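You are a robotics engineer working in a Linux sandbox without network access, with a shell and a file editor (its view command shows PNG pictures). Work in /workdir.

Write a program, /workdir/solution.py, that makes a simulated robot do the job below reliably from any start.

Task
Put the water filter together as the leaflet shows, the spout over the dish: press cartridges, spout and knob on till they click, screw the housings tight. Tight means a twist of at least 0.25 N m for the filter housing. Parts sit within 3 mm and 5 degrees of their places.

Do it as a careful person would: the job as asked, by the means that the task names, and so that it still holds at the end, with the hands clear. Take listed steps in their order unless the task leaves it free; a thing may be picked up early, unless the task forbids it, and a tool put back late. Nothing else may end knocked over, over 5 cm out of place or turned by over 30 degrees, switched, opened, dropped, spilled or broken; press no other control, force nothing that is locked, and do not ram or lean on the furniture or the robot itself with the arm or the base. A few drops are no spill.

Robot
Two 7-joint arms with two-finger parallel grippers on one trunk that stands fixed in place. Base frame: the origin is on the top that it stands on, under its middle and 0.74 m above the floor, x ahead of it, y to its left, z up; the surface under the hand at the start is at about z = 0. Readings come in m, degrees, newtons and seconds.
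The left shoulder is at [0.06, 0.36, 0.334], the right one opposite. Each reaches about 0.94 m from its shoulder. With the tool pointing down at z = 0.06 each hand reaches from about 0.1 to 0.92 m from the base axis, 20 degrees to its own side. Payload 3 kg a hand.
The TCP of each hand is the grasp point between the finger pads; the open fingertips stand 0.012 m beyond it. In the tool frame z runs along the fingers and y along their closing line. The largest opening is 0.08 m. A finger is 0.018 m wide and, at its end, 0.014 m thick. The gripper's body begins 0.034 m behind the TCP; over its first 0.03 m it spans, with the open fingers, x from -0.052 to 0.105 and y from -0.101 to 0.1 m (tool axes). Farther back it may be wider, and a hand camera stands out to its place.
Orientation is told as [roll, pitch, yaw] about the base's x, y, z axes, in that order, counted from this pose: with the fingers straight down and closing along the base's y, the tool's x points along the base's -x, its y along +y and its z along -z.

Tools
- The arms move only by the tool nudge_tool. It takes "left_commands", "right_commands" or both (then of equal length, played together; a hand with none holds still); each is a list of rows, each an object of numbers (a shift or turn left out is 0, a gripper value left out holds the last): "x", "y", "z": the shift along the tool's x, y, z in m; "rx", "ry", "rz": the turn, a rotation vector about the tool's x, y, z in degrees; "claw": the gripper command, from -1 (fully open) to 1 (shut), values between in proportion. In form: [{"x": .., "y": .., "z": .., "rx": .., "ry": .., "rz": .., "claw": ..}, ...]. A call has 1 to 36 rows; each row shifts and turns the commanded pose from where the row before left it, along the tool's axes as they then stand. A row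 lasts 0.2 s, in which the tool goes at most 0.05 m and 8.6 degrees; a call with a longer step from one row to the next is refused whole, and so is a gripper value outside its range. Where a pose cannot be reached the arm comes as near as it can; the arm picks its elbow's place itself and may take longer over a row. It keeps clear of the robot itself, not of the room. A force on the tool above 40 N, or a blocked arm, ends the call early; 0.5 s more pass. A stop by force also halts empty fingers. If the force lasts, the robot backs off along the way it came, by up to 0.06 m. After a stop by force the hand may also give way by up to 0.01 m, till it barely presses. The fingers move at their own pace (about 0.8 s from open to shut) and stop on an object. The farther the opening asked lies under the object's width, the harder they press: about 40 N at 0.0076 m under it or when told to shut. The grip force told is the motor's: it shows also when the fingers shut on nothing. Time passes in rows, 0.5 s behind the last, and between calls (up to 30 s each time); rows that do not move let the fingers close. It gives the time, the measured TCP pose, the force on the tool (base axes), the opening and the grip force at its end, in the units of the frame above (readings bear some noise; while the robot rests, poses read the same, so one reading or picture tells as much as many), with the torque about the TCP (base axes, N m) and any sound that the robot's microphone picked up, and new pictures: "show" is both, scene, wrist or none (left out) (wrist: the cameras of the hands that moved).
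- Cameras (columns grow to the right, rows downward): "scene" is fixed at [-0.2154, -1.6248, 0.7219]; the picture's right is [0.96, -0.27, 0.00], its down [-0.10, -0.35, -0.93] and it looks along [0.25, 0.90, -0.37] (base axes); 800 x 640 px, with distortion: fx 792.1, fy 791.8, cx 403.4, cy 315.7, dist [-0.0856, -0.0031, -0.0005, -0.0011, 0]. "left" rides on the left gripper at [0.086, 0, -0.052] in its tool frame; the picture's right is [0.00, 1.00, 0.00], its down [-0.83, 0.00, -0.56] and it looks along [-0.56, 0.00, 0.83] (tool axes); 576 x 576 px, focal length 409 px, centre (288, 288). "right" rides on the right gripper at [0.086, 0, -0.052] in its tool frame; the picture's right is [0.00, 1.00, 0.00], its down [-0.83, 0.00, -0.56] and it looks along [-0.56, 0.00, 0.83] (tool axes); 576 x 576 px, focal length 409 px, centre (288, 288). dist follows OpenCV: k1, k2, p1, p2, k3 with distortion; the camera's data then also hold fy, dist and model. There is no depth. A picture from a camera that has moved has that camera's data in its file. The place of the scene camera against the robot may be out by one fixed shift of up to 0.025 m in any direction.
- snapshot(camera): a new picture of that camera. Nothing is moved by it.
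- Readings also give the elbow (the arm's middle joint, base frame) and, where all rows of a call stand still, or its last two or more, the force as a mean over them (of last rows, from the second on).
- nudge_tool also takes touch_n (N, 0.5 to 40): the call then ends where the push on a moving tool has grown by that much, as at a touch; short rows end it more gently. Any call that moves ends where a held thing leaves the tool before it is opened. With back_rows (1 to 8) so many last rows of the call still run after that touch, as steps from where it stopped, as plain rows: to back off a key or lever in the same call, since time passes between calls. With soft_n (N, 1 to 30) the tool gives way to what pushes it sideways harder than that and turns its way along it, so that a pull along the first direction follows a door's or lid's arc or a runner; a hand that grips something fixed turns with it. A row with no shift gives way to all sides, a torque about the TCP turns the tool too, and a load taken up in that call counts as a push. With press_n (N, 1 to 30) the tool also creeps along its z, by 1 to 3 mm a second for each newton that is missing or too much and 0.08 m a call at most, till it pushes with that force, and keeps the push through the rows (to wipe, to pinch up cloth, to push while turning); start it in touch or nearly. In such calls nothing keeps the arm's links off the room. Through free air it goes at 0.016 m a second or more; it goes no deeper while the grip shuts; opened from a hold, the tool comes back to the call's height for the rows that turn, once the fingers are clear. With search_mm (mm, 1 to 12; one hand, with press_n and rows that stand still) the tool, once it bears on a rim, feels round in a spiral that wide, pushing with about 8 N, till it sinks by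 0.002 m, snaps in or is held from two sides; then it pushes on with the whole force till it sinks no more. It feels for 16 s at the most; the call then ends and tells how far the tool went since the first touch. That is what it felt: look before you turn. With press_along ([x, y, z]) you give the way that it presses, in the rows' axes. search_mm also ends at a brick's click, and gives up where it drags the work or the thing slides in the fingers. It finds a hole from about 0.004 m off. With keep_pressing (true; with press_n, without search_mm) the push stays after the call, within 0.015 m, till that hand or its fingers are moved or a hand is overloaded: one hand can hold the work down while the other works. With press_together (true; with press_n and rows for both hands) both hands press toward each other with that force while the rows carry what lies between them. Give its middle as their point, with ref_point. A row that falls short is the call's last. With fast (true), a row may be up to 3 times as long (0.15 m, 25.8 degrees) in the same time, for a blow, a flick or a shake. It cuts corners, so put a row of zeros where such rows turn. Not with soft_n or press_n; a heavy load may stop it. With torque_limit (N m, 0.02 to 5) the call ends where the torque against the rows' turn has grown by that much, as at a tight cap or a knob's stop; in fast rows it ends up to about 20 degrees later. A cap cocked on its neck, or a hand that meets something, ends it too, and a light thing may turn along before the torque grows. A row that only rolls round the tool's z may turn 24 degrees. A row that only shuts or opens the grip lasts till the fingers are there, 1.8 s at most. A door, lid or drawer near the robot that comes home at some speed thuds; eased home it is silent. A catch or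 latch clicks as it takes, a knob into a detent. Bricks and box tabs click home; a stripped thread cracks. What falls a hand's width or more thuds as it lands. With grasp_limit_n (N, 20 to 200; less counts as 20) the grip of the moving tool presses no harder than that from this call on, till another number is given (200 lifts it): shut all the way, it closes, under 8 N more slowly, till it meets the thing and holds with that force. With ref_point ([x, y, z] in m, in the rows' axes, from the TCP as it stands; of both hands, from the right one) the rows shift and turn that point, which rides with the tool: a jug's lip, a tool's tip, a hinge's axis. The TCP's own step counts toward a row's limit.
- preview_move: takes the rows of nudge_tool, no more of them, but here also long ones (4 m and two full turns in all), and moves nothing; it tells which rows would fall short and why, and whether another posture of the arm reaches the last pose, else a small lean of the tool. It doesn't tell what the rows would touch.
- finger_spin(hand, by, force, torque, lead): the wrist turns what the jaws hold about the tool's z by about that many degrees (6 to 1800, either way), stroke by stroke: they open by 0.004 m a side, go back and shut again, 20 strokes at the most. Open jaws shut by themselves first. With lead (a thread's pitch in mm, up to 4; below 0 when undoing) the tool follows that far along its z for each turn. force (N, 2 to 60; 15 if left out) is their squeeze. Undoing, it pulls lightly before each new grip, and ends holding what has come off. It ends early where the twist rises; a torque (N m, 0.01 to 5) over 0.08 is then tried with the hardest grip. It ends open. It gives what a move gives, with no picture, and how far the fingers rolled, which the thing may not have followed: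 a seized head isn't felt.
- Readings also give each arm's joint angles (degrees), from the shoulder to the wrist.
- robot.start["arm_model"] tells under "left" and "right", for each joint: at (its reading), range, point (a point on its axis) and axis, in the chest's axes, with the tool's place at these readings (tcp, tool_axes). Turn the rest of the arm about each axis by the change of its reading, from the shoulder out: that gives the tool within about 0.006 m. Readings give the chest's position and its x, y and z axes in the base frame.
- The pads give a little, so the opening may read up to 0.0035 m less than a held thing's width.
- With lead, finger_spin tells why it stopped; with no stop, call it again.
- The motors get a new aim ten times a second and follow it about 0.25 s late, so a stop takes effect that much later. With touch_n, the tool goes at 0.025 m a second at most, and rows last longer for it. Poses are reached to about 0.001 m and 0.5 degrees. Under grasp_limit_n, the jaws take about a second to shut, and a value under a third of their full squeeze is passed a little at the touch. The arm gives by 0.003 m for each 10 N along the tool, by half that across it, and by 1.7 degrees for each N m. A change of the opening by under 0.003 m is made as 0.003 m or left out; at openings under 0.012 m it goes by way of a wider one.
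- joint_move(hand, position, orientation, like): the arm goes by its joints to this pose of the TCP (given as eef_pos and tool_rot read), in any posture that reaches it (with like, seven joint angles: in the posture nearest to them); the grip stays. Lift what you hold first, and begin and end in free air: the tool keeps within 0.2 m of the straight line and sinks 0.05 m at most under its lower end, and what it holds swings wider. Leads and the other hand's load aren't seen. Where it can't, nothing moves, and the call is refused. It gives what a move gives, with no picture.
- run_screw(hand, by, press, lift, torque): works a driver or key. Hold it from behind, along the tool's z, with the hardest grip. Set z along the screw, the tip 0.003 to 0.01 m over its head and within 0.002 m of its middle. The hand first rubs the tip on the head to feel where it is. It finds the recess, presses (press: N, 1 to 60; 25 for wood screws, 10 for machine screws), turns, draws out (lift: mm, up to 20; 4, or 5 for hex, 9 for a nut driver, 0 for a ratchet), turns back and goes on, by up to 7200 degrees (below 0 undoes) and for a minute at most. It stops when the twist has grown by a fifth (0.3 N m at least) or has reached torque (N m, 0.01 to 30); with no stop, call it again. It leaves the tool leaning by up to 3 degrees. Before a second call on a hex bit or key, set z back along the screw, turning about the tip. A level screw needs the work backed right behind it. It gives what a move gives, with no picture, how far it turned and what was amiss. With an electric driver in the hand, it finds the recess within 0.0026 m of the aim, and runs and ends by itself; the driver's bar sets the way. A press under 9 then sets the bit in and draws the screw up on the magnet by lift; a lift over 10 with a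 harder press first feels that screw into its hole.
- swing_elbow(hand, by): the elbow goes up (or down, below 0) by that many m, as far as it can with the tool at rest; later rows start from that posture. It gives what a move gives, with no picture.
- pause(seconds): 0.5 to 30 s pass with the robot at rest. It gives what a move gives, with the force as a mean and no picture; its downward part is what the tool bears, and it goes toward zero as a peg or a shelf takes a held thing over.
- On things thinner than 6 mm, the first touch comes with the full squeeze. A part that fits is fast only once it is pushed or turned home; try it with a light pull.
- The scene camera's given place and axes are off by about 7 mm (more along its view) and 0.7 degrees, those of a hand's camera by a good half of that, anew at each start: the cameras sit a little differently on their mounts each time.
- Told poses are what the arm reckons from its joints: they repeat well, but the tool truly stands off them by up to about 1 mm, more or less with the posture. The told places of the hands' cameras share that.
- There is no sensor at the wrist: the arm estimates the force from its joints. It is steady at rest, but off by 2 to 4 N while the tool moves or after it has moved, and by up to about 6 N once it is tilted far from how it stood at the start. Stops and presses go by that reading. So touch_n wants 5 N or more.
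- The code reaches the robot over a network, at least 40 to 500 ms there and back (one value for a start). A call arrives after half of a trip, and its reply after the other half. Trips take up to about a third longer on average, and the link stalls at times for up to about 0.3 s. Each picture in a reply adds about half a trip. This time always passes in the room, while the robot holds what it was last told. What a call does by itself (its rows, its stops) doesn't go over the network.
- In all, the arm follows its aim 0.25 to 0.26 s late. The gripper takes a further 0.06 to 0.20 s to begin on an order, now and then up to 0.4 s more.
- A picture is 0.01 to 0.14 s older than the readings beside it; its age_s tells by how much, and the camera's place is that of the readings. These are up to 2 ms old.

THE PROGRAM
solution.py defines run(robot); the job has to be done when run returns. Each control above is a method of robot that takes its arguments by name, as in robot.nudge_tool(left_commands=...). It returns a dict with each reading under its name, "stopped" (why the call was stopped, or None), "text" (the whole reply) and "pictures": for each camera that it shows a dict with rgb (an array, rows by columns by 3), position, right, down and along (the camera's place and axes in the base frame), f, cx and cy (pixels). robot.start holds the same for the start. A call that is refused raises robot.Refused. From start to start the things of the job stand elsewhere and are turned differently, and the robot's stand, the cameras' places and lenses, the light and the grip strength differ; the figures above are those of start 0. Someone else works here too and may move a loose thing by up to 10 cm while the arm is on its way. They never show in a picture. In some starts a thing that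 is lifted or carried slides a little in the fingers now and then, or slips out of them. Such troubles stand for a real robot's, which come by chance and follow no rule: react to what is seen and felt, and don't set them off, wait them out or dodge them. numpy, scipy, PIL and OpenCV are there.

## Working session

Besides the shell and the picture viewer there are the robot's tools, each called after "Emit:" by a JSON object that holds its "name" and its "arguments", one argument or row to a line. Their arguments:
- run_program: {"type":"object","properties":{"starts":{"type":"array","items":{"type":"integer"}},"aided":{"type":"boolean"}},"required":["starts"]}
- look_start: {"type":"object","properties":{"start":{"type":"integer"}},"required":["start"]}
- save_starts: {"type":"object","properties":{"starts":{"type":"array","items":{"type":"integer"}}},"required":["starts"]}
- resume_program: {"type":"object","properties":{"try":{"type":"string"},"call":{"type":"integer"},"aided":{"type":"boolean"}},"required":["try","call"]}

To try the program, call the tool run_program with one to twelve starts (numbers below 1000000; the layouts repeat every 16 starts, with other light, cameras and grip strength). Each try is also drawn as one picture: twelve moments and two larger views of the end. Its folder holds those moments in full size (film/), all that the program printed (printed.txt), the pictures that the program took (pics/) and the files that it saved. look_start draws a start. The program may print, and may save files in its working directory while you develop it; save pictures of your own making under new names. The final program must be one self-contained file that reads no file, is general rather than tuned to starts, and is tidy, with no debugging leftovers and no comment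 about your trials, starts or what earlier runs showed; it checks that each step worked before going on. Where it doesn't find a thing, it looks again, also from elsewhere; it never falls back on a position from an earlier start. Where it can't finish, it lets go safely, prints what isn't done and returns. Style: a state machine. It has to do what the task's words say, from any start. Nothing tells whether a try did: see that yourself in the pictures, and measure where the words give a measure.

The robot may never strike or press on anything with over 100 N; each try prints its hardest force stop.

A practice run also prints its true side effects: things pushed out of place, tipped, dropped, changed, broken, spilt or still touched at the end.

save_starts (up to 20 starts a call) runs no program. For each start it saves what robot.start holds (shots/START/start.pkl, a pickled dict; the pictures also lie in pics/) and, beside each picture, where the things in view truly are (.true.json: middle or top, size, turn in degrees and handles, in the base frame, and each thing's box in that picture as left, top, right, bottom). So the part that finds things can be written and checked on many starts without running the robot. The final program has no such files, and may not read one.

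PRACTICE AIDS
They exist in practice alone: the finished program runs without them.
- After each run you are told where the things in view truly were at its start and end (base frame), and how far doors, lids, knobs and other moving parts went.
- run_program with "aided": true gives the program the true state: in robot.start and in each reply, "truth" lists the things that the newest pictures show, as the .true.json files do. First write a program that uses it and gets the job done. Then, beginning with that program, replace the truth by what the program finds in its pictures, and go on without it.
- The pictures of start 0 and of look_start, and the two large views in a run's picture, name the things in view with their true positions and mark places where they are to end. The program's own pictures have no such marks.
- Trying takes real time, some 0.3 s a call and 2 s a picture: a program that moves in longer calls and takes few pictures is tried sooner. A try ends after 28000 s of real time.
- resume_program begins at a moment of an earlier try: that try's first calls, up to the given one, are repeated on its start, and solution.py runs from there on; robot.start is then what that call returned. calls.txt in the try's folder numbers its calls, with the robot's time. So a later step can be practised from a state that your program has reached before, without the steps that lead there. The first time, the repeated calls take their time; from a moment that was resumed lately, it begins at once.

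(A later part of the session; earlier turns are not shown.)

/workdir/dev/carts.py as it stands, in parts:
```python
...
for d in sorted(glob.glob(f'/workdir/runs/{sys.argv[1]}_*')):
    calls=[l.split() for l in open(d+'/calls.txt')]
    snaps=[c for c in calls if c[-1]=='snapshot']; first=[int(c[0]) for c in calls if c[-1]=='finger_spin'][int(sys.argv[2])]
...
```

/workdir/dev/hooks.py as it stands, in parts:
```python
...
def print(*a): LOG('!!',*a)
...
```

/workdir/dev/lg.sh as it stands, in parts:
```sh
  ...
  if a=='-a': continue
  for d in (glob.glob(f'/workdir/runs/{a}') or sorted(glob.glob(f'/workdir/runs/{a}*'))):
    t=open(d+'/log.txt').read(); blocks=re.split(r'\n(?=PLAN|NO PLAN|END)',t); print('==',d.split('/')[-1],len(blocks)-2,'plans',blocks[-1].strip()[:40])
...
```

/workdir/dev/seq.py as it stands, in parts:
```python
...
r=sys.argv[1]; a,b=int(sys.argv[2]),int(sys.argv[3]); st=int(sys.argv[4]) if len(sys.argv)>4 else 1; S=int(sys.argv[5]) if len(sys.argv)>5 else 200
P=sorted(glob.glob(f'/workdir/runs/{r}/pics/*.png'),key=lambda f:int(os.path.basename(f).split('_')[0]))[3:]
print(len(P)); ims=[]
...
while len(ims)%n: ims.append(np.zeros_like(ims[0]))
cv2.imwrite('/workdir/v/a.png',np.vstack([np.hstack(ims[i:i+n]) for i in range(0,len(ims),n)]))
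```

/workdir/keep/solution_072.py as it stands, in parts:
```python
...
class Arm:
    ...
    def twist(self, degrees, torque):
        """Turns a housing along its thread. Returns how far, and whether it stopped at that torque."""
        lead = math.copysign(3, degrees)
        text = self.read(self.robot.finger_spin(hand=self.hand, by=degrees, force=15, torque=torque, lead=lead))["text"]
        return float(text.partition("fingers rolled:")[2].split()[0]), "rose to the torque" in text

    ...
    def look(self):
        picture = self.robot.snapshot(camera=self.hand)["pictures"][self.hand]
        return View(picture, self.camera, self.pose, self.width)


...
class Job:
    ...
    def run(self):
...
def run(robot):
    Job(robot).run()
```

Emit:
{"name": "run_program", "arguments": {
  "starts": [307,308,309,310,311,312,313,314,315,316,317,318]
}}

```text
start 307: the program ran to its end; ended at 1534 s after 628 calls; force stops 0; side effects: none; picture: runs/072_start307/film.png
truly, at the start (base frame, m): seal ring middle [0.505, -0.182, 0.004], turned 110.0 degrees; seal ring middle [0.128, 0.105, 0.004], turned -111.0 degrees; seal ring middle [0.181, -0.097, 0.004], turned -127.0 degrees; drip dish middle [0.297, -0.396, 0.01], turned -145.0 degrees; sediment cartridge middle [0.161, -0.001, 0.017], turned -155.0 degrees; filter housing middle [0.34, 0.287, 0.028], turned 91.0 degrees; carbon cartridge middle [0.299, 0.125, 0.017], turned -32.0 degrees; filter housing middle [0.439, 0.203, 0.028], turned -131.0 degrees; mineral cartridge middle [0.31, -0.03, 0.017], turned -127.0 degrees; filter housing middle [0.217, 0.304, 0.028], turned 61.0 degrees; spout middle [0.301, -0.184, 0.009], turned 98.0 degrees; leaflet middle [0.674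, -0.083, 0.133], turned -91.0 degrees; spout rest middle [0.4, -0.35, 0.014], turned -90.0 degrees
truly, at the end (base frame, m): seal ring middle [0.418, -0.1, 0.034], turned 102.0 degrees; seal ring middle [0.418, 0.069, 0.034], turned -115.0 degrees; seal ring middle [0.418, -0.015, 0.034], turned -126.0 degrees; drip dish middle [0.389, -0.173, 0.032], turned 172.0 degrees; filter housing middle [0.418, -0.015, 0.087], turned -149.0 degrees; filter housing middle [0.418, 0.07, 0.087], turned 162.0 degrees; filter housing middle [0.418, -0.1, 0.087], turned -65.0 degrees; spout middle [0.421, -0.172, 0.105], turned -90.0 degrees; tap knob middle [0.43, -0.228, 0.043], turned -135.0 degrees
Setback: stopped in row 6 (left hand): the held thing left the tool; the commanded pose is now the measured one
Setback: the housing isn't where it was
Setback: the housing isn't where it was put

start 308: the program ran to its end; ended at 1765 s after 807 calls; force stops 0; side effects: none; picture: runs/072_start308/film.png
truly, at the start (base frame, m): seal ring middle [0.455, 0.068, 0.004], turned 106.0 degrees; seal ring middle [0.185, 0.001, 0.004], turned -14.0 degrees; seal ring middle [0.076, -0.098, 0.004], turned -83.0 degrees; drip dish middle [0.197, -0.262, 0.01], turned -144.0 degrees; sediment cartridge middle [0.055, 0.145, 0.017], turned 159.0 degrees; filter housing middle [0.509, 0.282, 0.028], turned -11.0 degrees; carbon cartridge middle [0.368, 0.273, 0.017], turned 86.0 degrees; filter housing middle [0.242, 0.378, 0.028], turned -42.0 degrees; mineral cartridge middle [0.215, 0.109, 0.017], turned -16.0 degrees; filter housing middle [0.254, 0.257, 0.028], turned 151.0 degrees; spout middle [0.071, -0.201, 0.009], turned -19.0 degrees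; tap knob middle [0.259, -0.062, 0.013], turned 118.0 degrees; leaflet middle [0.621, -0.026, 0.133], turned -88.0 degrees; spout rest middle [0.35, -0.3, 0.014], turned -90.0 degrees
truly, at the end (base frame, m): seal ring middle [0.368, 0.035, 0.034], turned 109.0 degrees; seal ring middle [0.367, -0.05, 0.034], turned -15.0 degrees; seal ring middle [0.368, 0.12, 0.034], turned 51.0 degrees; drip dish middle [0.339, -0.123, 0.032], turned 96.0 degrees; filter housing middle [0.368, 0.035, 0.087], turned -129.0 degrees; filter housing middle [0.368, -0.05, 0.087], turned -157.0 degrees; filter housing middle [0.368, 0.12, 0.087], turned 174.0 degrees; spout middle [0.371, -0.122, 0.105], turned -90.0 degrees; tap knob middle [0.38, -0.178, 0.043], turned -91.0 degrees
Setback: stopped in row 17 (left hand): the held thing left the tool; the commanded pose is now the measured one
Setback: stopped in row 5 (right hand): the held thing left the tool; the commanded pose is now the measured one
Setback: stopped in row 5 (left hand): the held thing left the tool; the commanded pose is now the measured one
Setback: stopped in row 6 (left hand): the held thing left the tool; the commanded pose is now the measured one
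Setback: it found no way there; nothing moved
Setback: stopped in row 6 (right hand): the held thing left the tool; the commanded pose is now the measured one
Setback: it found no way there; nothing moved

start 309: the program ran to its end; ended at 1660 s after 650 calls; force stops 1, the hardest at 40 N; side effects: none; picture: runs/072_start309/film.png
truly, at the start (base frame, m): seal ring middle [0.498, 0.157, 0.004], turned -51.0 degrees; seal ring middle [0.294, 0.161, 0.004], turned -117.0 degrees; drip dish middle [0.137, -0.074, 0.01], turned -70.0 degrees; sediment cartridge middle [0.28, 0.314, 0.017], turned -104.0 degrees; filter housing middle [0.599, 0.479, 0.028], turned -50.0 degrees; carbon cartridge middle [0.375, 0.545, 0.017], turned -100.0 degrees; filter housing middle [0.214, 0.435, 0.028], turned 31.0 degrees; mineral cartridge middle [0.19, 0.315, 0.017], turned -125.0 degrees; filter housing middle [0.489, 0.37, 0.028], turned 6.0 degrees; tap knob middle [0.523, 0.042, 0.013], turned 17.0 degrees; leaflet middle [0.669, 0.14, 0.133], turned -90.0 degrees; spout rest middle [0.4, -0.15, 0.014], turned -90.0 degrees
truly, at the end (base frame, m): seal ring middle [0.419, 0.185, 0.034], turned -50.0 degrees; seal ring middle [0.417, 0.1, 0.034], turned -114.0 degrees; seal ring middle [0.418, 0.27, 0.034], turned -147.0 degrees; drip dish middle [0.389, 0.029, 0.032], turned -68.0 degrees; filter housing middle [0.418, 0.185, 0.087], turned 87.0 degrees; filter housing middle [0.418, 0.1, 0.087], turned -172.0 degrees; filter housing middle [0.418, 0.27, 0.087], turned -142.0 degrees; spout middle [0.421, 0.028, 0.105], turned -90.0 degrees; tap knob middle [0.43, -0.028, 0.043], turned -150.0 degrees
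Setback: the housing doesn't screw down
Setback: stopped in row 7 (left hand): the held thing left the tool; the commanded pose is now the measured one

start 310: the program ran to its end; ended at 1237 s after 542 calls; force stops 1, the hardest at 40 N; side effects: none; picture: runs/072_start310/film.png
truly, at the start (base frame, m): seal ring middle [0.323, -0.049, 0.004], turned 76.0 degrees; seal ring middle [0.514, 0.056, 0.004], turned -74.0 degrees; seal ring middle [0.313, -0.148, 0.004], turned -108.0 degrees; drip dish middle [0.208, -0.142, 0.01], turned 104.0 degrees; sediment cartridge middle [0.282, 0.064, 0.017], turned 86.0 degrees; filter housing middle [0.155, 0.123, 0.027], turned 84.0 degrees; carbon cartridge middle [0.307, 0.316, 0.017], turned -10.0 degrees; filter housing middle [0.145, 0.221, 0.028], turned 31.0 degrees; mineral cartridge middle [0.365, 0.202, 0.017], turned 17.0 degrees; filter housing middle [0.514, 0.202, 0.028], turned -5.0 degrees; spout middle [0.52, -0.15, 0.009], turned 99.0 degrees; tap knob middle [0.333, -0.26, 0.013], turned 35.0 degrees; leaflet middle [0.669, -0.06, 0.133], turned -90.0 degrees
truly, at the end (base frame, m): seal ring middle [0.418, -0.016, 0.034], turned 69.0 degrees; seal ring middle [0.417, 0.07, 0.034], turned -74.0 degrees; seal ring middle [0.418, -0.101, 0.034], turned -110.0 degrees; drip dish middle [0.388, -0.172, 0.032], turned 60.0 degrees; filter housing middle [0.418, -0.015, 0.087], turned -174.0 degrees; filter housing middle [0.418, -0.1, 0.087], turned 169.0 degrees; filter housing middle [0.418, 0.07, 0.087], turned -142.0 degrees; spout middle [0.421, -0.172, 0.105], turned -90.0 degrees; tap knob middle [0.43, -0.228, 0.043], turned 164.0 degrees
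Setback: the knob isn't where it was

start 311: the program ran to its end; ended at 1435 s after 620 calls; force stops 0; side effects: none; picture: runs/072_start311/film.png
truly, at the start (base frame, m): seal ring middle [0.508, -0.093, 0.004], turned 140.0 degrees; seal ring middle [0.257, -0.168, 0.004], turned -98.0 degrees; seal ring middle [0.189, -0.264, 0.004], turned 82.0 degrees; drip dish middle [0.27, -0.415, 0.01], turned -18.0 degrees; sediment cartridge middle [0.34, 0.233, 0.017], turned -30.0 degrees; filter housing middle [0.309, 0.042, 0.028], turned -111.0 degrees; carbon cartridge middle [0.408, 0.355, 0.017], turned -97.0 degrees; filter housing middle [0.279, 0.385, 0.028], turned -48.0 degrees; filter housing middle [0.466, 0.187, 0.028], turned 145.0 degrees; spout middle [0.464, -0.286, 0.014], turned 108.0 degrees; tap knob middle [0.33, -0.118, 0.013], turned -88.0 degrees; leaflet middle [0.677, 0.007, 0.133], turned -90.0 degrees; spout rest middle [0.4, -0.35, 0.014], turned -90.0 degrees
truly, at the end (base frame, m): seal ring middle [0.418, -0.1, 0.034], turned 145.0 degrees; seal ring middle [0.418, -0.015, 0.034], turned -98.0 degrees; seal ring middle [0.418, 0.07, 0.034], turned 90.0 degrees; drip dish middle [0.39, -0.172, 0.032], turned -60.0 degrees; filter housing middle [0.418, -0.015, 0.087], turned 147.0 degrees; filter housing middle [0.418, -0.1, 0.087], turned 120.0 degrees; filter housing middle [0.418, 0.07, 0.087], turned -116.0 degrees; spout middle [0.421, -0.172, 0.105], turned -90.0 degrees; tap knob middle [0.43, -0.228, 0.043], turned 47.0 degrees
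Setback: the fingers met something
Setback: the housing isn't where it was

start 312: the program ran to its end; ended at 1947 s after 774 calls; force stops 0; side effects: none; picture: runs/072_start312/film.png
truly, at the start (base frame, m): seal ring middle [0.5, -0.196, 0.004], turned 17.0 degrees; seal ring middle [0.232, -0.12, 0.004], turned 38.0 degrees; seal ring middle [0.204, -0.015, 0.004], turned 6.0 degrees; drip dish middle [0.109, -0.245, 0.01], turned -4.0 degrees; sediment cartridge middle [0.494, -0.039, 0.017], turned 100.0 degrees; filter housing middle [0.272, 0.125, 0.028], turned 32.0 degrees; carbon cartridge middle [0.484, 0.073, 0.017], turned 11.0 degrees; filter housing middle [0.439, 0.143, 0.028], turned 10.0 degrees; filter housing middle [0.409, 0.256, 0.028], turned -81.0 degrees; spout middle [0.392, -0.521, 0.009], turned -150.0 degrees; tap knob middle [0.318, 0.003, 0.013], turned -37.0 degrees; leaflet middle [0.666, -0.103, 0.133], turned -89.0 degrees; spout rest middle [0.325, -0.426, 0.014], turned -114.0 degrees
truly, at the end (base frame, m): seal ring middle [0.417, -0.15, 0.034], turned 20.0 degrees; seal ring middle [0.418, -0.065, 0.034], turned 40.0 degrees; seal ring middle [0.417, 0.02, 0.034], turned 5.0 degrees; drip dish middle [0.389, -0.221, 0.032], turned -116.0 degrees; filter housing middle [0.418, 0.02, 0.087], turned 152.0 degrees; filter housing middle [0.418, -0.065, 0.087], turned -159.0 degrees; mineral cartridge middle [0.419, -0.151, 0.073], turned 75.0 degrees; filter housing middle [0.418, -0.15, 0.087], turned 172.0 degrees; spout middle [0.421, -0.222, 0.105], turned -90.0 degrees; tap knob middle [0.43, -0.278, 0.043], turned 53.0 degrees
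Setback: the black cartridge isn't where it was
Setback: stopped in row 8 (right hand): the held thing left the tool; the commanded pose is now the measured one
Setback: stopped in row 6 (right hand): the held thing left the tool; the commanded pose is now the measured one
Setback: stopped in row 9 (left hand): the held thing left the tool; the commanded pose is now the measured one
Setback: stopped in row 14 (left hand): the held thing left the tool; the commanded pose is now the measured one

start 313: the program ran to its end; ended at 1581 s after 661 calls; force stops 1, the hardest at 40 N; side effects: none; picture: runs/072_start313/film.png
truly, at the start (base frame, m): seal ring middle [0.5, 0.154, 0.004], turned 32.0 degrees; seal ring middle [0.249, 0.15, 0.004], turned 155.0 degrees; seal ring middle [0.498, -0.078, 0.004], turned 168.0 degrees; drip dish middle [0.302, -0.369, 0.01], turned -4.0 degrees; sediment cartridge middle [0.282, 0.008, 0.017], turned -120.0 degrees; filter housing middle [0.36, 0.161, 0.028], turned -171.0 degrees; carbon cartridge middle [0.326, 0.351, 0.017], turned -114.0 degrees; filter housing middle [0.498, 0.305, 0.028], turned 169.0 degrees; mineral cartridge middle [0.167, 0.103, 0.017], turned 147.0 degrees; filter housing middle [0.189, 0.255, 0.028], turned -108.0 degrees; spout middle [0.512, -0.007, 0.014], turned 77.0 degrees; tap knob middle [0.44, -0.448, 0.013], turned 105.0 degrees; leaflet middle [0.669, -0.06, 0.133], turned -90.0 degrees; spout rest middle [0.4, -0.35, 0.014], turned -90.0 degrees
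truly, at the end (base frame, m): seal ring middle [0.418, 0.071, 0.034], turned 28.0 degrees; seal ring middle [0.418, -0.015, 0.034], turned 153.0 degrees; seal ring middle [0.418, -0.1, 0.034], turned 162.0 degrees; drip dish middle [0.389, -0.173, 0.032], turned 103.0 degrees; filter housing middle [0.418, 0.07, 0.087], turned 117.0 degrees; filter housing middle [0.418, -0.015, 0.087], turned -30.0 degrees; filter housing middle [0.418, -0.1, 0.087], turned 105.0 degrees; spout middle [0.421, -0.172, 0.105], turned -90.0 degrees; tap knob middle [0.43, -0.228, 0.043], turned -134.0 degrees; tea basket middle [0.3, 0.85, 0.031], turned -90.0 degrees
Setback: stopped in row 3 (right hand): the held thing left the tool; the commanded pose is now the measured one
Setback: stopped in row 15 (left hand): the held thing left the tool; the commanded pose is now the measured one
Setback: stopped in row 6 (right hand): the held thing left the tool; the commanded pose is now the measured one
Setback: stopped in row 6 (left hand): the held thing left the tool; the commanded pose is now the measured one

start 314: the program ran to its end; ended at 1618 s after 702 calls; force stops 2, the hardest at 40 N; side effects: none; picture: runs/072_start314/film.png
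truly, at the start (base frame, m): seal ring middle [0.198, 0.112, 0.004], turned -96.0 degrees; seal ring middle [0.128, -0.118, 0.004], turned -31.0 degrees; seal ring middle [0.202, 0.021, 0.004], turned 180.0 degrees; drip dish middle [0.496, -0.134, 0.01], turned 124.0 degrees; sediment cartridge middle [0.201, 0.349, 0.017], turned -107.0 degrees; filter housing middle [0.256, 0.212, 0.028], turned 7.0 degrees; carbon cartridge middle [0.337, 0.308, 0.017], turned -100.0 degrees; filter housing middle [0.517, 0.234, 0.028], turned 94.0 degrees; mineral cartridge middle [0.303, 0.064, 0.017], turned -55.0 degrees; filter housing middle [0.097, 0.181, 0.028], turned 5.0 degrees; spout middle [0.219, -0.106, 0.009], turned 49.0 degrees; tap knob middle [0.508, 0.025, 0.013], turned 164.0 degrees; leaflet middle [0.669, -0.005, 0.133], turned -91.0 degrees; spout rest middle [0.4, -0.25, 0.014], turned -90.0 degrees
truly, at the end (base frame, m): seal ring middle [0.417, 0.085, 0.034], turned -94.0 degrees; seal ring middle [0.418, 0.17, 0.034], turned -16.0 degrees; seal ring middle [0.417, 0.0, 0.034], turned -180.0 degrees; drip dish middle [0.389, -0.072, 0.032], turned 124.0 degrees; filter housing middle [0.418, 0.0, 0.087], turned 111.0 degrees; filter housing middle [0.418, 0.17, 0.087], turned -134.0 degrees; filter housing middle [0.418, 0.085, 0.087], turned -170.0 degrees; spout middle [0.421, -0.072, 0.105], turned -90.0 degrees; tap knob middle [0.43, -0.128, 0.043], turned 135.0 degrees
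Setback: the housing isn't where it was put

start 315: the program ran to its end; ended at 1570 s after 644 calls; force stops 0; side effects: none; picture: runs/072_start315/film.png
truly, at the start (base frame, m): seal ring middle [0.248, 0.044, 0.004], turned -7.0 degrees; seal ring middle [0.182, -0.059, 0.004], turned -52.0 degrees; seal ring middle [0.306, -0.1, 0.004], turned 95.0 degrees; drip dish middle [0.306, -0.303, 0.01], turned -94.0 degrees; sediment cartridge middle [0.327, -0.006, 0.017], turned -86.0 degrees; filter housing middle [0.308, 0.164, 0.028], turned -172.0 degrees; carbon cartridge middle [0.512, 0.242, 0.017], turned -63.0 degrees; filter housing middle [0.329, 0.31, 0.028], turned -142.0 degrees; mineral cartridge middle [0.331, 0.079, 0.043], turned 179.0 degrees; spout middle [0.18, -0.17, 0.009], turned -154.0 degrees; tap knob middle [0.524, -0.107, 0.013], turned 123.0 degrees; leaflet middle [0.663, -0.108, 0.133], turned -88.0 degrees; spout rest middle [0.4, -0.35, 0.014], turned -90.0 degrees
truly, at the end (base frame, m): seal ring middle [0.417, 0.07, 0.034], turned -5.0 degrees; seal ring middle [0.417, -0.015, 0.034], turned -49.0 degrees; seal ring middle [0.417, -0.1, 0.034], turned 90.0 degrees; drip dish middle [0.389, -0.172, 0.032], turned -140.0 degrees; filter housing middle [0.418, -0.1, 0.087], turned -130.0 degrees; filter housing middle [0.418, -0.015, 0.087], turned 164.0 degrees; filter housing middle [0.418, 0.07, 0.087], turned -166.0 degrees; spout middle [0.421, -0.172, 0.105], turned -90.0 degrees; tap knob middle [0.43, -0.228, 0.043], turned 47.0 degrees; tea basket middle [0.3, 0.85, 0.031], turned -90.0 degrees
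Setback: the fingers met something

start 316: the program ran to its end; ended at 1370 s after 592 calls; force stops 1, the hardest at 40 N; side effects: none; picture: runs/072_start316/film.png
truly, at the start (base frame, m): seal ring middle [0.293, -0.167, 0.004], turned 147.0 degrees; seal ring middle [0.515, -0.125, 0.004], turned -162.0 degrees; seal ring middle [0.513, -0.265, 0.004], turned 6.0 degrees; drip dish middle [0.195, -0.278, 0.01], turned -122.0 degrees; sediment cartridge middle [0.228, 0.224, 0.017], turned -21.0 degrees; filter housing middle [0.587, 0.253, 0.028], turned -45.0 degrees; carbon cartridge middle [0.195, -0.033, 0.017], turned 178.0 degrees; filter housing middle [0.205, 0.297, 0.028], turned -91.0 degrees; mineral cartridge middle [0.291, 0.079, 0.017], turned 68.0 degrees; filter housing middle [0.405, 0.241, 0.028], turned -147.0 degrees; spout middle [0.49, -0.133, 0.075], turned 162.0 degrees; tap knob middle [0.188, -0.101, 0.013], turned 96.0 degrees; leaflet middle [0.669, -0.06, 0.133], turned -90.0 degrees; spout rest middle [0.4, -0.35, 0.014], turned -90.0 degrees
truly, at the end (base frame, m): seal ring middle [0.417, -0.1, 0.034], turned -169.0 degrees; seal ring middle [0.419, 0.07, 0.034], turned -161.0 degrees; seal ring middle [0.419, -0.015, 0.034], turned 4.0 degrees; drip dish middle [0.39, -0.173, 0.032], turned 160.0 degrees; filter housing middle [0.418, -0.015, 0.087], turned 168.0 degrees; filter housing middle [0.418, -0.1, 0.087], turned 95.0 degrees; filter housing middle [0.418, 0.07, 0.087], turned 164.0 degrees; spout middle [0.421, -0.172, 0.105], turned -90.0 degrees; tap knob middle [0.43, -0.228, 0.043], turned 80.0 degrees; tea basket middle [0.3, 0.85, 0.031], turned -90.0 degrees
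Setback: the housing isn't where it was

start 317: the program ran to its end; ended at 1683 s after 654 calls; force stops 0; side effects: none; picture: runs/072_start317/film.png
truly, at the start (base frame, m): seal ring middle [0.507, 0.211, 0.004], turned -77.0 degrees; seal ring middle [0.297, 0.099, 0.004], turned 76.0 degrees; sediment cartridge middle [0.555, 0.42, 0.017], turned 142.0 degrees; filter housing middle [0.432, 0.523, 0.028], turned 95.0 degrees; carbon cartridge middle [0.387, 0.407, 0.017], turned -136.0 degrees; filter housing middle [0.268, 0.349, 0.028], turned 136.0 degrees; mineral cartridge middle [0.2, 0.471, 0.017], turned -137.0 degrees; filter housing middle [0.289, 0.215, 0.028], turned 82.0 degrees; spout middle [0.479, -0.229, 0.015], turned -124.0 degrees; tap knob middle [0.546, -0.135, 0.013], turned -99.0 degrees; leaflet middle [0.669, 0.14, 0.133], turned -90.0 degrees; spout rest middle [0.47, -0.179, 0.014], turned -90.0 degrees
truly, at the end (base frame, m): seal ring middle [0.418, 0.185, 0.034], turned -72.0 degrees; seal ring middle [0.418, 0.269, 0.034], turned -93.0 degrees; seal ring middle [0.418, 0.1, 0.034], turned 73.0 degrees; drip dish middle [0.39, 0.028, 0.032], turned 81.0 degrees; filter housing middle [0.418, 0.185, 0.087], turned 30.0 degrees; filter housing middle [0.418, 0.1, 0.087], turned 90.0 degrees; filter housing middle [0.418, 0.27, 0.087], turned -121.0 degrees; spout middle [0.421, 0.028, 0.105], turned -90.0 degrees; tap knob middle [0.43, -0.028, 0.043], turned -159.0 degrees
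Setback: stopped in row 7 (left hand): the held thing left the tool; the commanded pose is now the measured one
Setback: the white cartridge isn't where it was put
Setback: stopped in row 6 (left hand): the held thing left the tool; the commanded pose is now the measured one
Setback: the housing doesn't screw down
Setback: the housing doesn't go onto its seat
Setback: the housing doesn't go onto its seat

start 318: the program ran to its end; ended at 1703 s after 731 calls; force stops 1, the hardest at 40 N; side effects: none; picture: runs/072_start318/film.png
truly, at the start (base frame, m): seal ring middle [0.187, 0.276, 0.004], turned 7.0 degrees; seal ring middle [0.21, -0.338, 0.004], turned -98.0 degrees; seal ring middle [0.315, 0.009, 0.004], turned -175.0 degrees; drip dish middle [0.421, -0.495, 0.01], turned -106.0 degrees; sediment cartridge middle [0.382, 0.325, 0.017], turned 67.0 degrees; filter housing middle [0.185, -0.068, 0.028], turned 7.0 degrees; carbon cartridge middle [0.173, 0.039, 0.017], turned -134.0 degrees; filter housing middle [0.303, 0.196, 0.028], turned -27.0 degrees; mineral cartridge middle [0.324, 0.101, 0.017], turned 64.0 degrees; filter housing middle [0.52, 0.139, 0.028], turned 160.0 degrees; spout middle [0.179, -0.192, 0.009], turned 69.0 degrees; tap knob middle [0.274, -0.072, 0.013], turned 140.0 degrees; leaflet middle [0.586, -0.154, 0.133], turned -97.0 degrees; spout rest middle [0.4, -0.35, 0.014], turned -90.0 degrees
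truly, at the end (base frame, m): seal ring middle [0.418, 0.071, 0.034], turned 7.0 degrees; seal ring middle [0.417, -0.1, 0.034], turned -89.0 degrees; seal ring middle [0.418, -0.015, 0.034], turned -176.0 degrees; drip dish middle [0.389, -0.172, 0.032], turned -136.0 degrees; filter housing middle [0.418, -0.015, 0.087], turned -135.0 degrees; filter housing middle [0.418, -0.1, 0.087], turned -153.0 degrees; filter housing middle [0.418, 0.07, 0.087], turned 56.0 degrees; spout middle [0.421, -0.172, 0.105], turned -91.0 degrees; tap knob middle [0.43, -0.228, 0.043], turned 15.0 degrees; tea basket middle [0.3, 0.85, 0.031], turned -90.0 degrees
Setback: the knob isn't held as planned
Setback: stopped in row 4 (right hand): the held thing left the tool; the commanded pose is now the measured one
Setback: the place isn't free
Setback: the knob isn't held as planned
Setback: the knob isn't held as planned
```

```bash
cd /workdir; cat > dev/spins.py <<'E'
# the wrist picture before each housing is turned: spins.py run...
import sys,glob,os,cv2,numpy as np
ims=[]; S=int(sys.argv[1])
for d in sorted(x for a in sys.argv[2:] for x in glob.glob(f'/workdir/runs/{a}')):
    calls=[l.split() for l in open(d+'/calls.txt')]; snaps=[int(c[0]) for c in calls if c[-1]=='snapshot']
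    P=sorted((f for f in glob.glob(d+'/pics/*.png') if not os.path.basename(f).startswith('000')),key=lambda f:int(os.path.basename(f).split('_')[0]))
    ks=list(dict.fromkeys(sum(s<int(c[0]) for s in snaps)-1 for c in calls if c[-1]=='finger_spin'))
    print(d[-3:],ks,[(c[0],round(float(c[1])-float(b[1]))) for b,c in zip(calls,calls[1:]) if c[-1]=='finger_spin'])
    for k in ks:
        im=cv2.resize(cv2.imread(P[k])[20:330,133:443],(S,S),interpolation=cv2.INTER_AREA); cv2.putText(im,d[-3:],(3,16),0,0.55,(0,0,255),2); ims.append(im)
n=1200//S
while len(ims)%n: ims.append(np.zeros_like(ims[0]))
cv2.imwrite('/workdir/v/a.png',np.vstack([np.hstack(ims[i:i+n]) for i in range(0,len(ims),n)]))
E
python3 dev/spins.py 150 '072_*'
```

```text
307 [67, 73, 86] [('381', 63), ('424', 72), ('501', 62)]
308 [75, 91, 116] [('446', 70), ('536', 60), ('655', 71)]
309 [66, 72, 77, 83] [('405', 69), ('445', 67), ('446', 20), ('447', 67), ('475', 60), ('518', 68)]
310 [57, 63, 69] [('330', 62), ('375', 72), ('414', 70)]
311 [62, 71, 85] [('354', 77), ('413', 70), ('506', 60)]
312 [78, 89, 108] [('462', 71), ('530', 71), ('650', 60)]
313 [76, 82, 93] [('440', 71), ('478', 71), ('551', 62)]
314 [74, 87, 96] [('453', 72), ('526', 4), ('527', 78), ('595', 72)]
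315 [79, 85, 91] [('450', 74), ('451', 12), ('497', 72), ('539', 61)]
316 [60, 71, 80] [('352', 70), ('426', 73), ('491', 78)]
317 [74, 80, 86, 92] [('420', 69), ('464', 70), ('502', 65), ('503', 38), ('504', 65), ('547', 71)]
318 [60, 66, 72] [('381', 70), ('423', 69), ('466', 70)]
```

View /workdir/v/a.png

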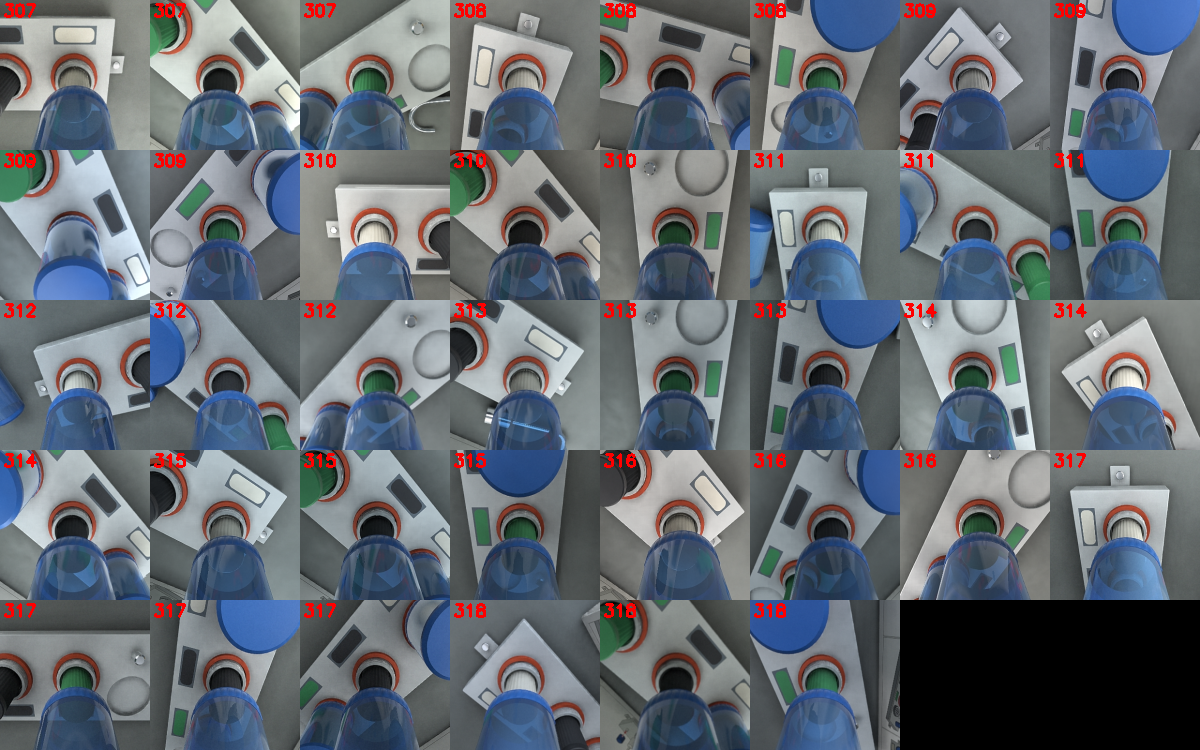

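```bash
cd /workdir && sed -n 438,452p runs/072_start309/calls.txt | tr '\n' ';'; cat > solution.py <<'E'
def run(robot):
    s=robot.start
    hand=min(("left","right"),key=lambda h:s[h+"_eef_pos"][2])
    print(hand,s[hand+"_eef_pos"],s[hand+"_joint angles"],s[hand+"_width"])
    for _ in range(2):
        r=robot.finger_spin(hand=hand,by=1100,force=15,torque=0.5,lead=3)
        print(r[hand+"_eef_pos"],r[hand+"_joint angles"],r["stopped"],[l for l in r["text"].split("\n") if "roll" in l or "heard" in l or "stroke" in l])
E
```

```text
438 957.6 s nudge_tool;439 957.8 s preview_move;440 964.3 s nudge_tool;441 964.5 s snapshot;442 965.9 s nudge_tool;443 970.1 s nudge_tool;444 973.4 s nudge_tool;445 1040.0 s finger_spin;446 1060.5 s finger_spin;447 1127.5 s finger_spin;448 1128.8 s nudge_tool;449 1131.8 s nudge_tool;450 1132.2 s preview_move;451 1135.9 s nudge_tool;452 1136.2 s snapshot;
```

Emit:
{"name": "resume_program", "arguments": {
  "try": "072_start309",
  "call": 444
}}

```text
start 309: the program ran to its end; ended at 1063 s after 2 calls; force stops 1, the hardest at 40 N; side effects: none; picture: runs/073_start309/film.png
truly, at the start (base frame, m): seal ring middle [0.498, 0.157, 0.004], turned -51.0 degrees; seal ring middle [0.294, 0.161, 0.004], turned -117.0 degrees; drip dish middle [0.137, -0.074, 0.01], turned -70.0 degrees; sediment cartridge middle [0.28, 0.314, 0.017], turned -104.0 degrees; filter housing middle [0.599, 0.479, 0.028], turned -50.0 degrees; carbon cartridge middle [0.375, 0.545, 0.017], turned -100.0 degrees; filter housing middle [0.214, 0.435, 0.028], turned 31.0 degrees; mineral cartridge middle [0.19, 0.315, 0.017], turned -125.0 degrees; filter housing middle [0.489, 0.37, 0.028], turned 6.0 degrees; tap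 knob middle [0.523, 0.042, 0.013], turned 17.0 degrees; leaflet middle [0.669, 0.14, 0.133], turned -90.0 degrees; spout rest middle [0.4, -0.15, 0.014], turned -90.0 degrees
truly, at the end (base frame, m): seal ring middle [0.419, 0.185, 0.034], turned -50.0 degrees; seal ring middle [0.417, 0.1, 0.034], turned -114.0 degrees; seal ring middle [0.418, 0.27, 0.034], turned -147.0 degrees; drip dish middle [0.137, -0.074, 0.01], turned -70.0 degrees; filter housing middle [0.418, 0.185, 0.087], turned -133.0 degrees; carbon cartridge middle [0.418, 0.185, 0.073], turned 44.0 degrees; filter housing middle [0.222, 0.637, 0.028], turned -118.0 degrees; mineral cartridge middle [0.418, 0.1, 0.073], turned 19.0 degrees; filter housing middle [0.418, 0.27, 0.087], turned -142.0 degrees; tap knob middle [0.55, -0.17, 0.013], turned 17.0 degrees; leaflet middle [0.669, 0.14, 0.133], turned -90.0 degrees; spout rest middle [0.4, -0.15, 0.014], turned -90.0 degrees
left [0.4173, 0.1849, 0.1372] [-19.8, -3.9, 47.2, 156.6, 5.8, 26.2, -52.9] 0.0547
[0.418, 0.1844, 0.1294] [7.3, -1.1, 19.0, 156.4, 0.8, 24.9, -10.2] the twist at the wrist rose to the torque asked for ['fingers rolled: 917.0', 'strokes: 8']
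[0.4174, 0.1851, 0.1292] [9.5, -1.2, 16.7, 156.7, 0.6, 24.6, -95.4] the twist at the wrist rose to the torque asked for ['fingers rolled: 70.0', 'strokes: 3']
```

```bash
cd /workdir && cp keep/solution_072.py solution.py; grep -l "screw down" runs/0[3-6]*/log.txt; grep -h -B9 "screw down" runs/0[4-6]*/log.txt | grep -E "screwed|stopped|feel|press|screw down" | cut -c1-220 | tail -40; echo; grep -h "screwed (1100" runs/0[4-6]*/log.txt | grep False | cut -c1-200 | tail -20; grep -h "screwed (1100" runs/0[4-6]*/log.txt | wc -l
```

```text
runs/030_start13/log.txt
runs/034_start117/log.txt
runs/041_start149/log.txt
runs/044_start170/log.txt
runs/059_start239/log.txt
   feel off (-0.9 -0.3 8.8)
   stopped: the grip shut on nothing
   screwed (1100, 0.5) (140.0, False) h 27.4 ['fingers rolled: 140.0']
   stopped: the jaws are shut, and hold nothing
   screwed (1100, 0.5) (0.0, False) h 27.4 ['fingers rolled: 0.0']
   stopped: the jaws are shut, and hold nothing
   screwed (1100, 0.5) (0.0, False) h 27.4 ['fingers rolled: 0.0']
   stopped: the jaws are shut, and hold nothing
   screwed (-1400, 1.0) (0.0, False) h 27.4 ['fingers rolled: 0.0']
!! Setback: the housing doesn't screw down
   feel off (-0.1 0.2 10.3)
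   stopped: the twist at the wrist rose to the torque asked for
   screwed (1100, 0.5) (872.0, True) h 7.9 ['fingers rolled: 872.0']
   screwed (-1400, 1.0) (-940.0, False) h 14.8 ['fingers rolled: -940.0']
!! Setback: the housing doesn't screw down
   feel off (0.0 0.1 10.1)
   screwed (1100, 0.5) (1070.0, False) h 7.2 ['fingers rolled: 1070.0']
   stopped: the twist at the wrist rose to the torque asked for
   screwed (1100, 0.5) (175.0, True) h 8.4 ['fingers rolled: 175.0']
   screwed (-1400, 1.0) (-880.0, False) h 16.1 ['fingers rolled: -880.0']
!! Setback: the housing doesn't screw down

   screwed (1100, 0.5) (140.0, False) h 27.4 ['fingers rolled: 140.0']
   screwed (1100, 0.5) (0.0, False) h 27.4 ['fingers rolled: 0.0']
   screwed (1100, 0.5) (0.0, False) h 27.4 ['fingers rolled: 0.0']
   screwed (1100, 0.5) (971.0, False) h -0.8 ['fingers rolled: 971.0']
   screwed (1100, 0.5) (918.0, False) h -0.6 ['fingers rolled: 918.0']
   screwed (1100, 0.5) (41.0, False) h 9.0 ['fingers rolled: 41.0']
   screwed (1100, 0.5) (1040.0, False) h 1.7 ['fingers rolled: 1040.0']
   screwed (1100, 0.5) (969.0, False) h -0.3 ['fingers rolled: 969.0']
   screwed (1100, 0.5) (949.0, False) h 1.1 ['fingers rolled: 949.0']
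   screwed (1100, 0.5) (969.0, False) h -1.0 ['fingers rolled: 969.0']
   screwed (1100, 0.5) (966.0, False) h 2.6 ['fingers rolled: 966.0']
   screwed (1100, 0.5) (1040.0, False) h 2.0 ['fingers rolled: 1040.0']
   screwed (1100, 0.5) (1070.0, False) h 7.2 ['fingers rolled: 1070.0']
   screwed (1100, 0.5) (949.0, False) h 0.7 ['fingers rolled: 949.0']
   screwed (1100, 0.5) (1030.0, False) h 2.7 ['fingers rolled: 1030.0']
   screwed (1100, 0.5) (1070.0, False) h 5.1 ['fingers rolled: 1070.0']
   screwed (1100, 0.5) (990.0, False) h 4.1 ['fingers rolled: 990.0']
309
```

```bash
cd /workdir && cmp solution.py keep/solution_072.py && echo same && diff -r src keep/src_072 && echo src same && wc solution.py && grep -n "def screw" -A75 src/70_job.py
```

```text
same
src same
  2707  16345 136656 solution.py
346:    def screw(self):
347-        """Screws the housing down tight. One that gets tight too soon, or not at all, is taken off again."""
348-        arm, start, turned, tight = self.arm, self.height(), 0, False
349-        for _ in range(3):
350-            if not tight:
351-                more, tight = arm.twist(1100, TIGHT)
352-                turned += more
353-        if tight and turned > LEAST_TURN and start - self.height() > 0.003:
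354-            return State.RELEASE
355-        arm.twist(-1400, 2 * TIGHT)
356-        raise Halt("the housing doesn't screw down")
357-
358-    def release(self):
359-        part, seat = self.plan.part, self.plan.target.seat
360-        part.seat = seat
361-        part.put(moved(self.place, -seat.let_go * UP))
362-        self.let_go()
363-        return State.CHECK
364-
365-    def check(self):
366-        """Looks whether the part stays where it was let go."""
367-        part, world = self.plan.part, self.world
368-        if part.seat and part.shape not in (RING, DISH):
369-            if world.sits(part, [self.arm.look()]) or world.sits(part, self.look_at(part.middle, 0.25, 2)):
370-                return State.CHOOSE
371-            return self.lose(part, "doesn't stay on its seat")
372-        pose, support = world.settle(part, part.pose, [self.arm.look()])
373-        if support < 0.3:
374-            return self.lose(part, "isn't where it was put")
375-        if part.seat and length(origin(pose) - origin(part.pose)) < 0.003 and pose[2, 2] > 0.996:
376-            return State.CHOOSE
377-        part.put(pose)
378-        if part.seat:
379-            part.seat = None
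380-            return self.setback(f"the {part.shape.name} isn't on its seat", State.CHOOSE)
381-        return State.CHOOSE
382-
383-    def review(self):
384-        """Looks whether the parts that a hand could have knocked off are still in their places."""
385-        world = self.world
386-        views = self.look_at(carry(world.base.pose, np.array([[*RECESS, 0.06]]))[0], 0.3, 3, (0, 17))
387-        for part in world.parts:
388-            if views and part.shape in (DISH, SPOUT, KNOB) and not world.sits(part, views):
389-                return self.lose(part, "has left its seat")
390-        return State.LEAVE
391-
392-    def look_again(self):
393-        """Looks for what is missing where it was last seen; if it seems to be well off from there, once more there."""
394-        part, place, world = self.missing, self.last_seen, self.world
395-        wanted = [part] + world.loose()
396-        for _ in range(2):
397-            part.put(None)
398-            views = self.look_at(place, 0.34, 4)
399-            if views:
400-                world.update(views)
401-                world.search(views)
402-            if any(other.pose is None for other in wanted):
403-                return State.SURVEY
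404-            if part.seat or length((part.middle - place)[:2]) < 0.1:
405-                break
406-            place = part.middle
407-        return State.CHOOSE
408-
409-    def recover(self):
410-        """Draws the hand back after a move that went wrong."""
411-        arm = self.arm
412-        if self.goal is not None:
413-            self.planner.note_failure(arm, self.goal)
414-        self.goal = None
415-        if self.hold is not None and arm.holds(self.plan.grip.width):
416-            if arm.clicked and self.plan.target.seat:
417-                return State.RELEASE
418-            self.failed_tries += 1
419-            arm.feel(raised(arm.pose, (self.place @ self.hold)[2, 3] + self.plan.target.hover), force=30)
420-            return State.CARRY
421-        dropped, self.hold = self.hold, None
```

```bash
cd /workdir && ls && ls -d */ | head -30 && ls runs 2>/dev/null | tail -30
```

```text
__pycache__
dev
keep
log.txt
pics
runs
shots
solution.py
src
start0
v
__pycache__/
dev/
keep/
pics/
runs/
shots/
src/
start0/
v/
066_start293
066_start294
067_start295
067_start296
067_start297
067_start298
067_start299
067_start300
067_start301
067_start302
067_start303
067_start304
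067_start305
067_start306
069_start298
070_start296
071_start296
072_start307
072_start308
072_start309
072_start310
072_start311
072_start312
072_start313
072_start314
072_start315
072_start316
072_start317
072_start318
073_start309
```

```bash
cd /workdir && grep -l "doesn't screw down" runs/*/printed.txt; echo; for r in 030_start13 034_start117 041_start149; do echo "== $r"; grep -n -i -B8 -A3 "doesn't screw down" runs/$r/printed.txt | cut -c1-260 | head -50; done
```

```text
runs/066_start293/printed.txt
runs/072_start309/printed.txt
runs/072_start317/printed.txt

== 030_start13
== 034_start117
== 041_start149
```

```bash
cd /workdir && grep -n "def twist" -A32 src/*.py | cut -c1-170; grep -n "LEAST_TURN\|^TIGHT" src/*.py; sed -n 270,346p src/70_job.py
```

```text
src/60_arm.py:138:    def twist(self, degrees, torque):
src/60_arm.py-139-        """Turns a housing along its thread. Returns how far, and whether it stopped at that torque."""
src/60_arm.py-140-        lead = math.copysign(3, degrees)
src/60_arm.py-141-        text = self.read(self.robot.finger_spin(hand=self.hand, by=degrees, force=15, torque=torque, lead=lead))["text"]
src/60_arm.py-142-        return float(text.partition("fingers rolled:")[2].split()[0]), "rose to the torque" in text
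src/60_arm.py-143-
src/60_arm.py-144-    def grip(self, width, seconds=0.2):
src/60_arm.py-145-        """Opens or shuts the fingers, and waits so long."""
src/60_arm.py-146-        self.nudge([{"claw": float(np.clip(1 - width / 0.04, -1, 1))}] + [{}] * round(seconds / 0.2))
src/60_arm.py-147-
src/60_arm.py-148-    def holds(self, width):
src/60_arm.py-149-        return self.width > 0.002 and abs(self.width - width) < 0.0045
src/60_arm.py-150-
src/60_arm.py-151-    def look(self):
src/60_arm.py-152-        picture = self.robot.snapshot(camera=self.hand)["pictures"][self.hand]
src/60_arm.py-153-        return View(picture, self.camera, self.pose, self.width)
src/70_job.py:27:TIGHT, LEAST_TURN = 0.5, 720
src/70_job.py:353:        if tight and turned > LEAST_TURN and start - self.height() > 0.003:
            self.hold = invert(pose) @ arm.pose
        self.goal = self.place @ self.hold
        if differ(self.goal, planned, 0.012, 8):
            return self.setback(f"the {part.shape.name} has slid in the fingers", State.CARRY)
        if seat is None:
            return State.SET_DOWN
        blockers = world.solids(part) + [solid.placed(pose) for solid in part.shape.solids]
        base, support = fit(BASE, world.base.pose, [view], blockers, NEARLY_FIXED, search=0.003)
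        if support > 0.4:
            self.goal = moved(self.goal, origin(base @ shift(*seat.place)) - origin(world.seat_pose(seat)))
        return State.FIT

    def set_down(self):
        """An early touch is tried again elsewhere; if it comes there too, the part hangs lower than it seems."""
        arm, part = self.arm, self.plan.part
        arm.go(moved(self.goal, self.plan.target.hover * UP))
        if self.lower(0.02, -0.006) > 0.008 and not self.failed_tries:
            raise Halt("the place isn't free")
        part.set_aside += upright(part.pose) == upright(self.place)
        part.put(self.place)
        arm.grip(max(self.plan.grip.width + 0.004, 0.012), 1.6)  # The part stops rocking between the fingers.
        self.let_go()
        return State.CHECK

    def lower(self, near, last):
        """Lowers the held part till it touches or is so far above its goal, slowly once near. Returns its height."""
        if self.arm.feel(moved(self.goal, near * UP), 0.004, 6) < 0.002:
            self.arm.feel(moved(self.goal, last * UP), 0.0015, 6)
        return self.height()

    def height(self):
        """How far the held part still is above its goal."""
        return self.arm.pose[2, 3] - self.goal[2, 3]

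    def put_down_here(self):
        self.arm.feel(moved(self.arm.pose, -self.arm.pose[2, 3] * UP))
        self.plan.part.put(self.arm.pose @ invert(self.hold))
        self.let_go()

    def let_go(self):
        self.hold = None
        self.arm.grip(release_width(self.plan.grip))
        self.arm.go(backed(self.arm.pose, RETREAT), 0.015)

    def fit(self):
        """Lowers the part onto its seat, feeling for the way in where it stays on a rim."""
        arm, shape, seat = self.arm, self.plan.part.shape, self.plan.target.seat
        arm.go(moved(self.goal, seat.hover * UP))
        if self.lower(0.025, 0 if shape is RING else -0.002) > seat.entered and shape is not RING:
            arm.press(10, search_mm=4)
        if shape not in (RING, HOUSING, DISH):
            return State.PRESS
        if self.height() > seat.entered:
            raise Halt(f"the {shape.name} doesn't go onto its seat")
        return State.SCREW if shape is HOUSING else State.RELEASE

    def press(self):
        """Presses harder and harder till the part clicks; with more than a steady push only past the rims.

        A cartridge that stays high a second time is taken to be past them, hanging lower than it seems.
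        """
        arm, seat = self.arm, self.plan.target.seat
        for force in (15, 22, 30, 30):
            if not arm.clicked:
                arm.press(force)
            if not arm.clicked and self.height() < -0.02:
                self.failed_tries = MOST_TRIES
                raise Halt(f"the {seat.shape.name} gives way in the fingers")
        entered = self.height() < seat.entered or seat.shape in CARTRIDGES and self.failed_tries > 0
        for step in (0.0008, 0.0016, 0.003):
            if entered and not arm.clicked:
                arm.feel(moved(arm.pose, -0.024 * UP), step, 40)
        if not arm.clicked:
            raise Halt(f"the {seat.shape.name} doesn't click")
        return State.RELEASE

    def screw(self):
```

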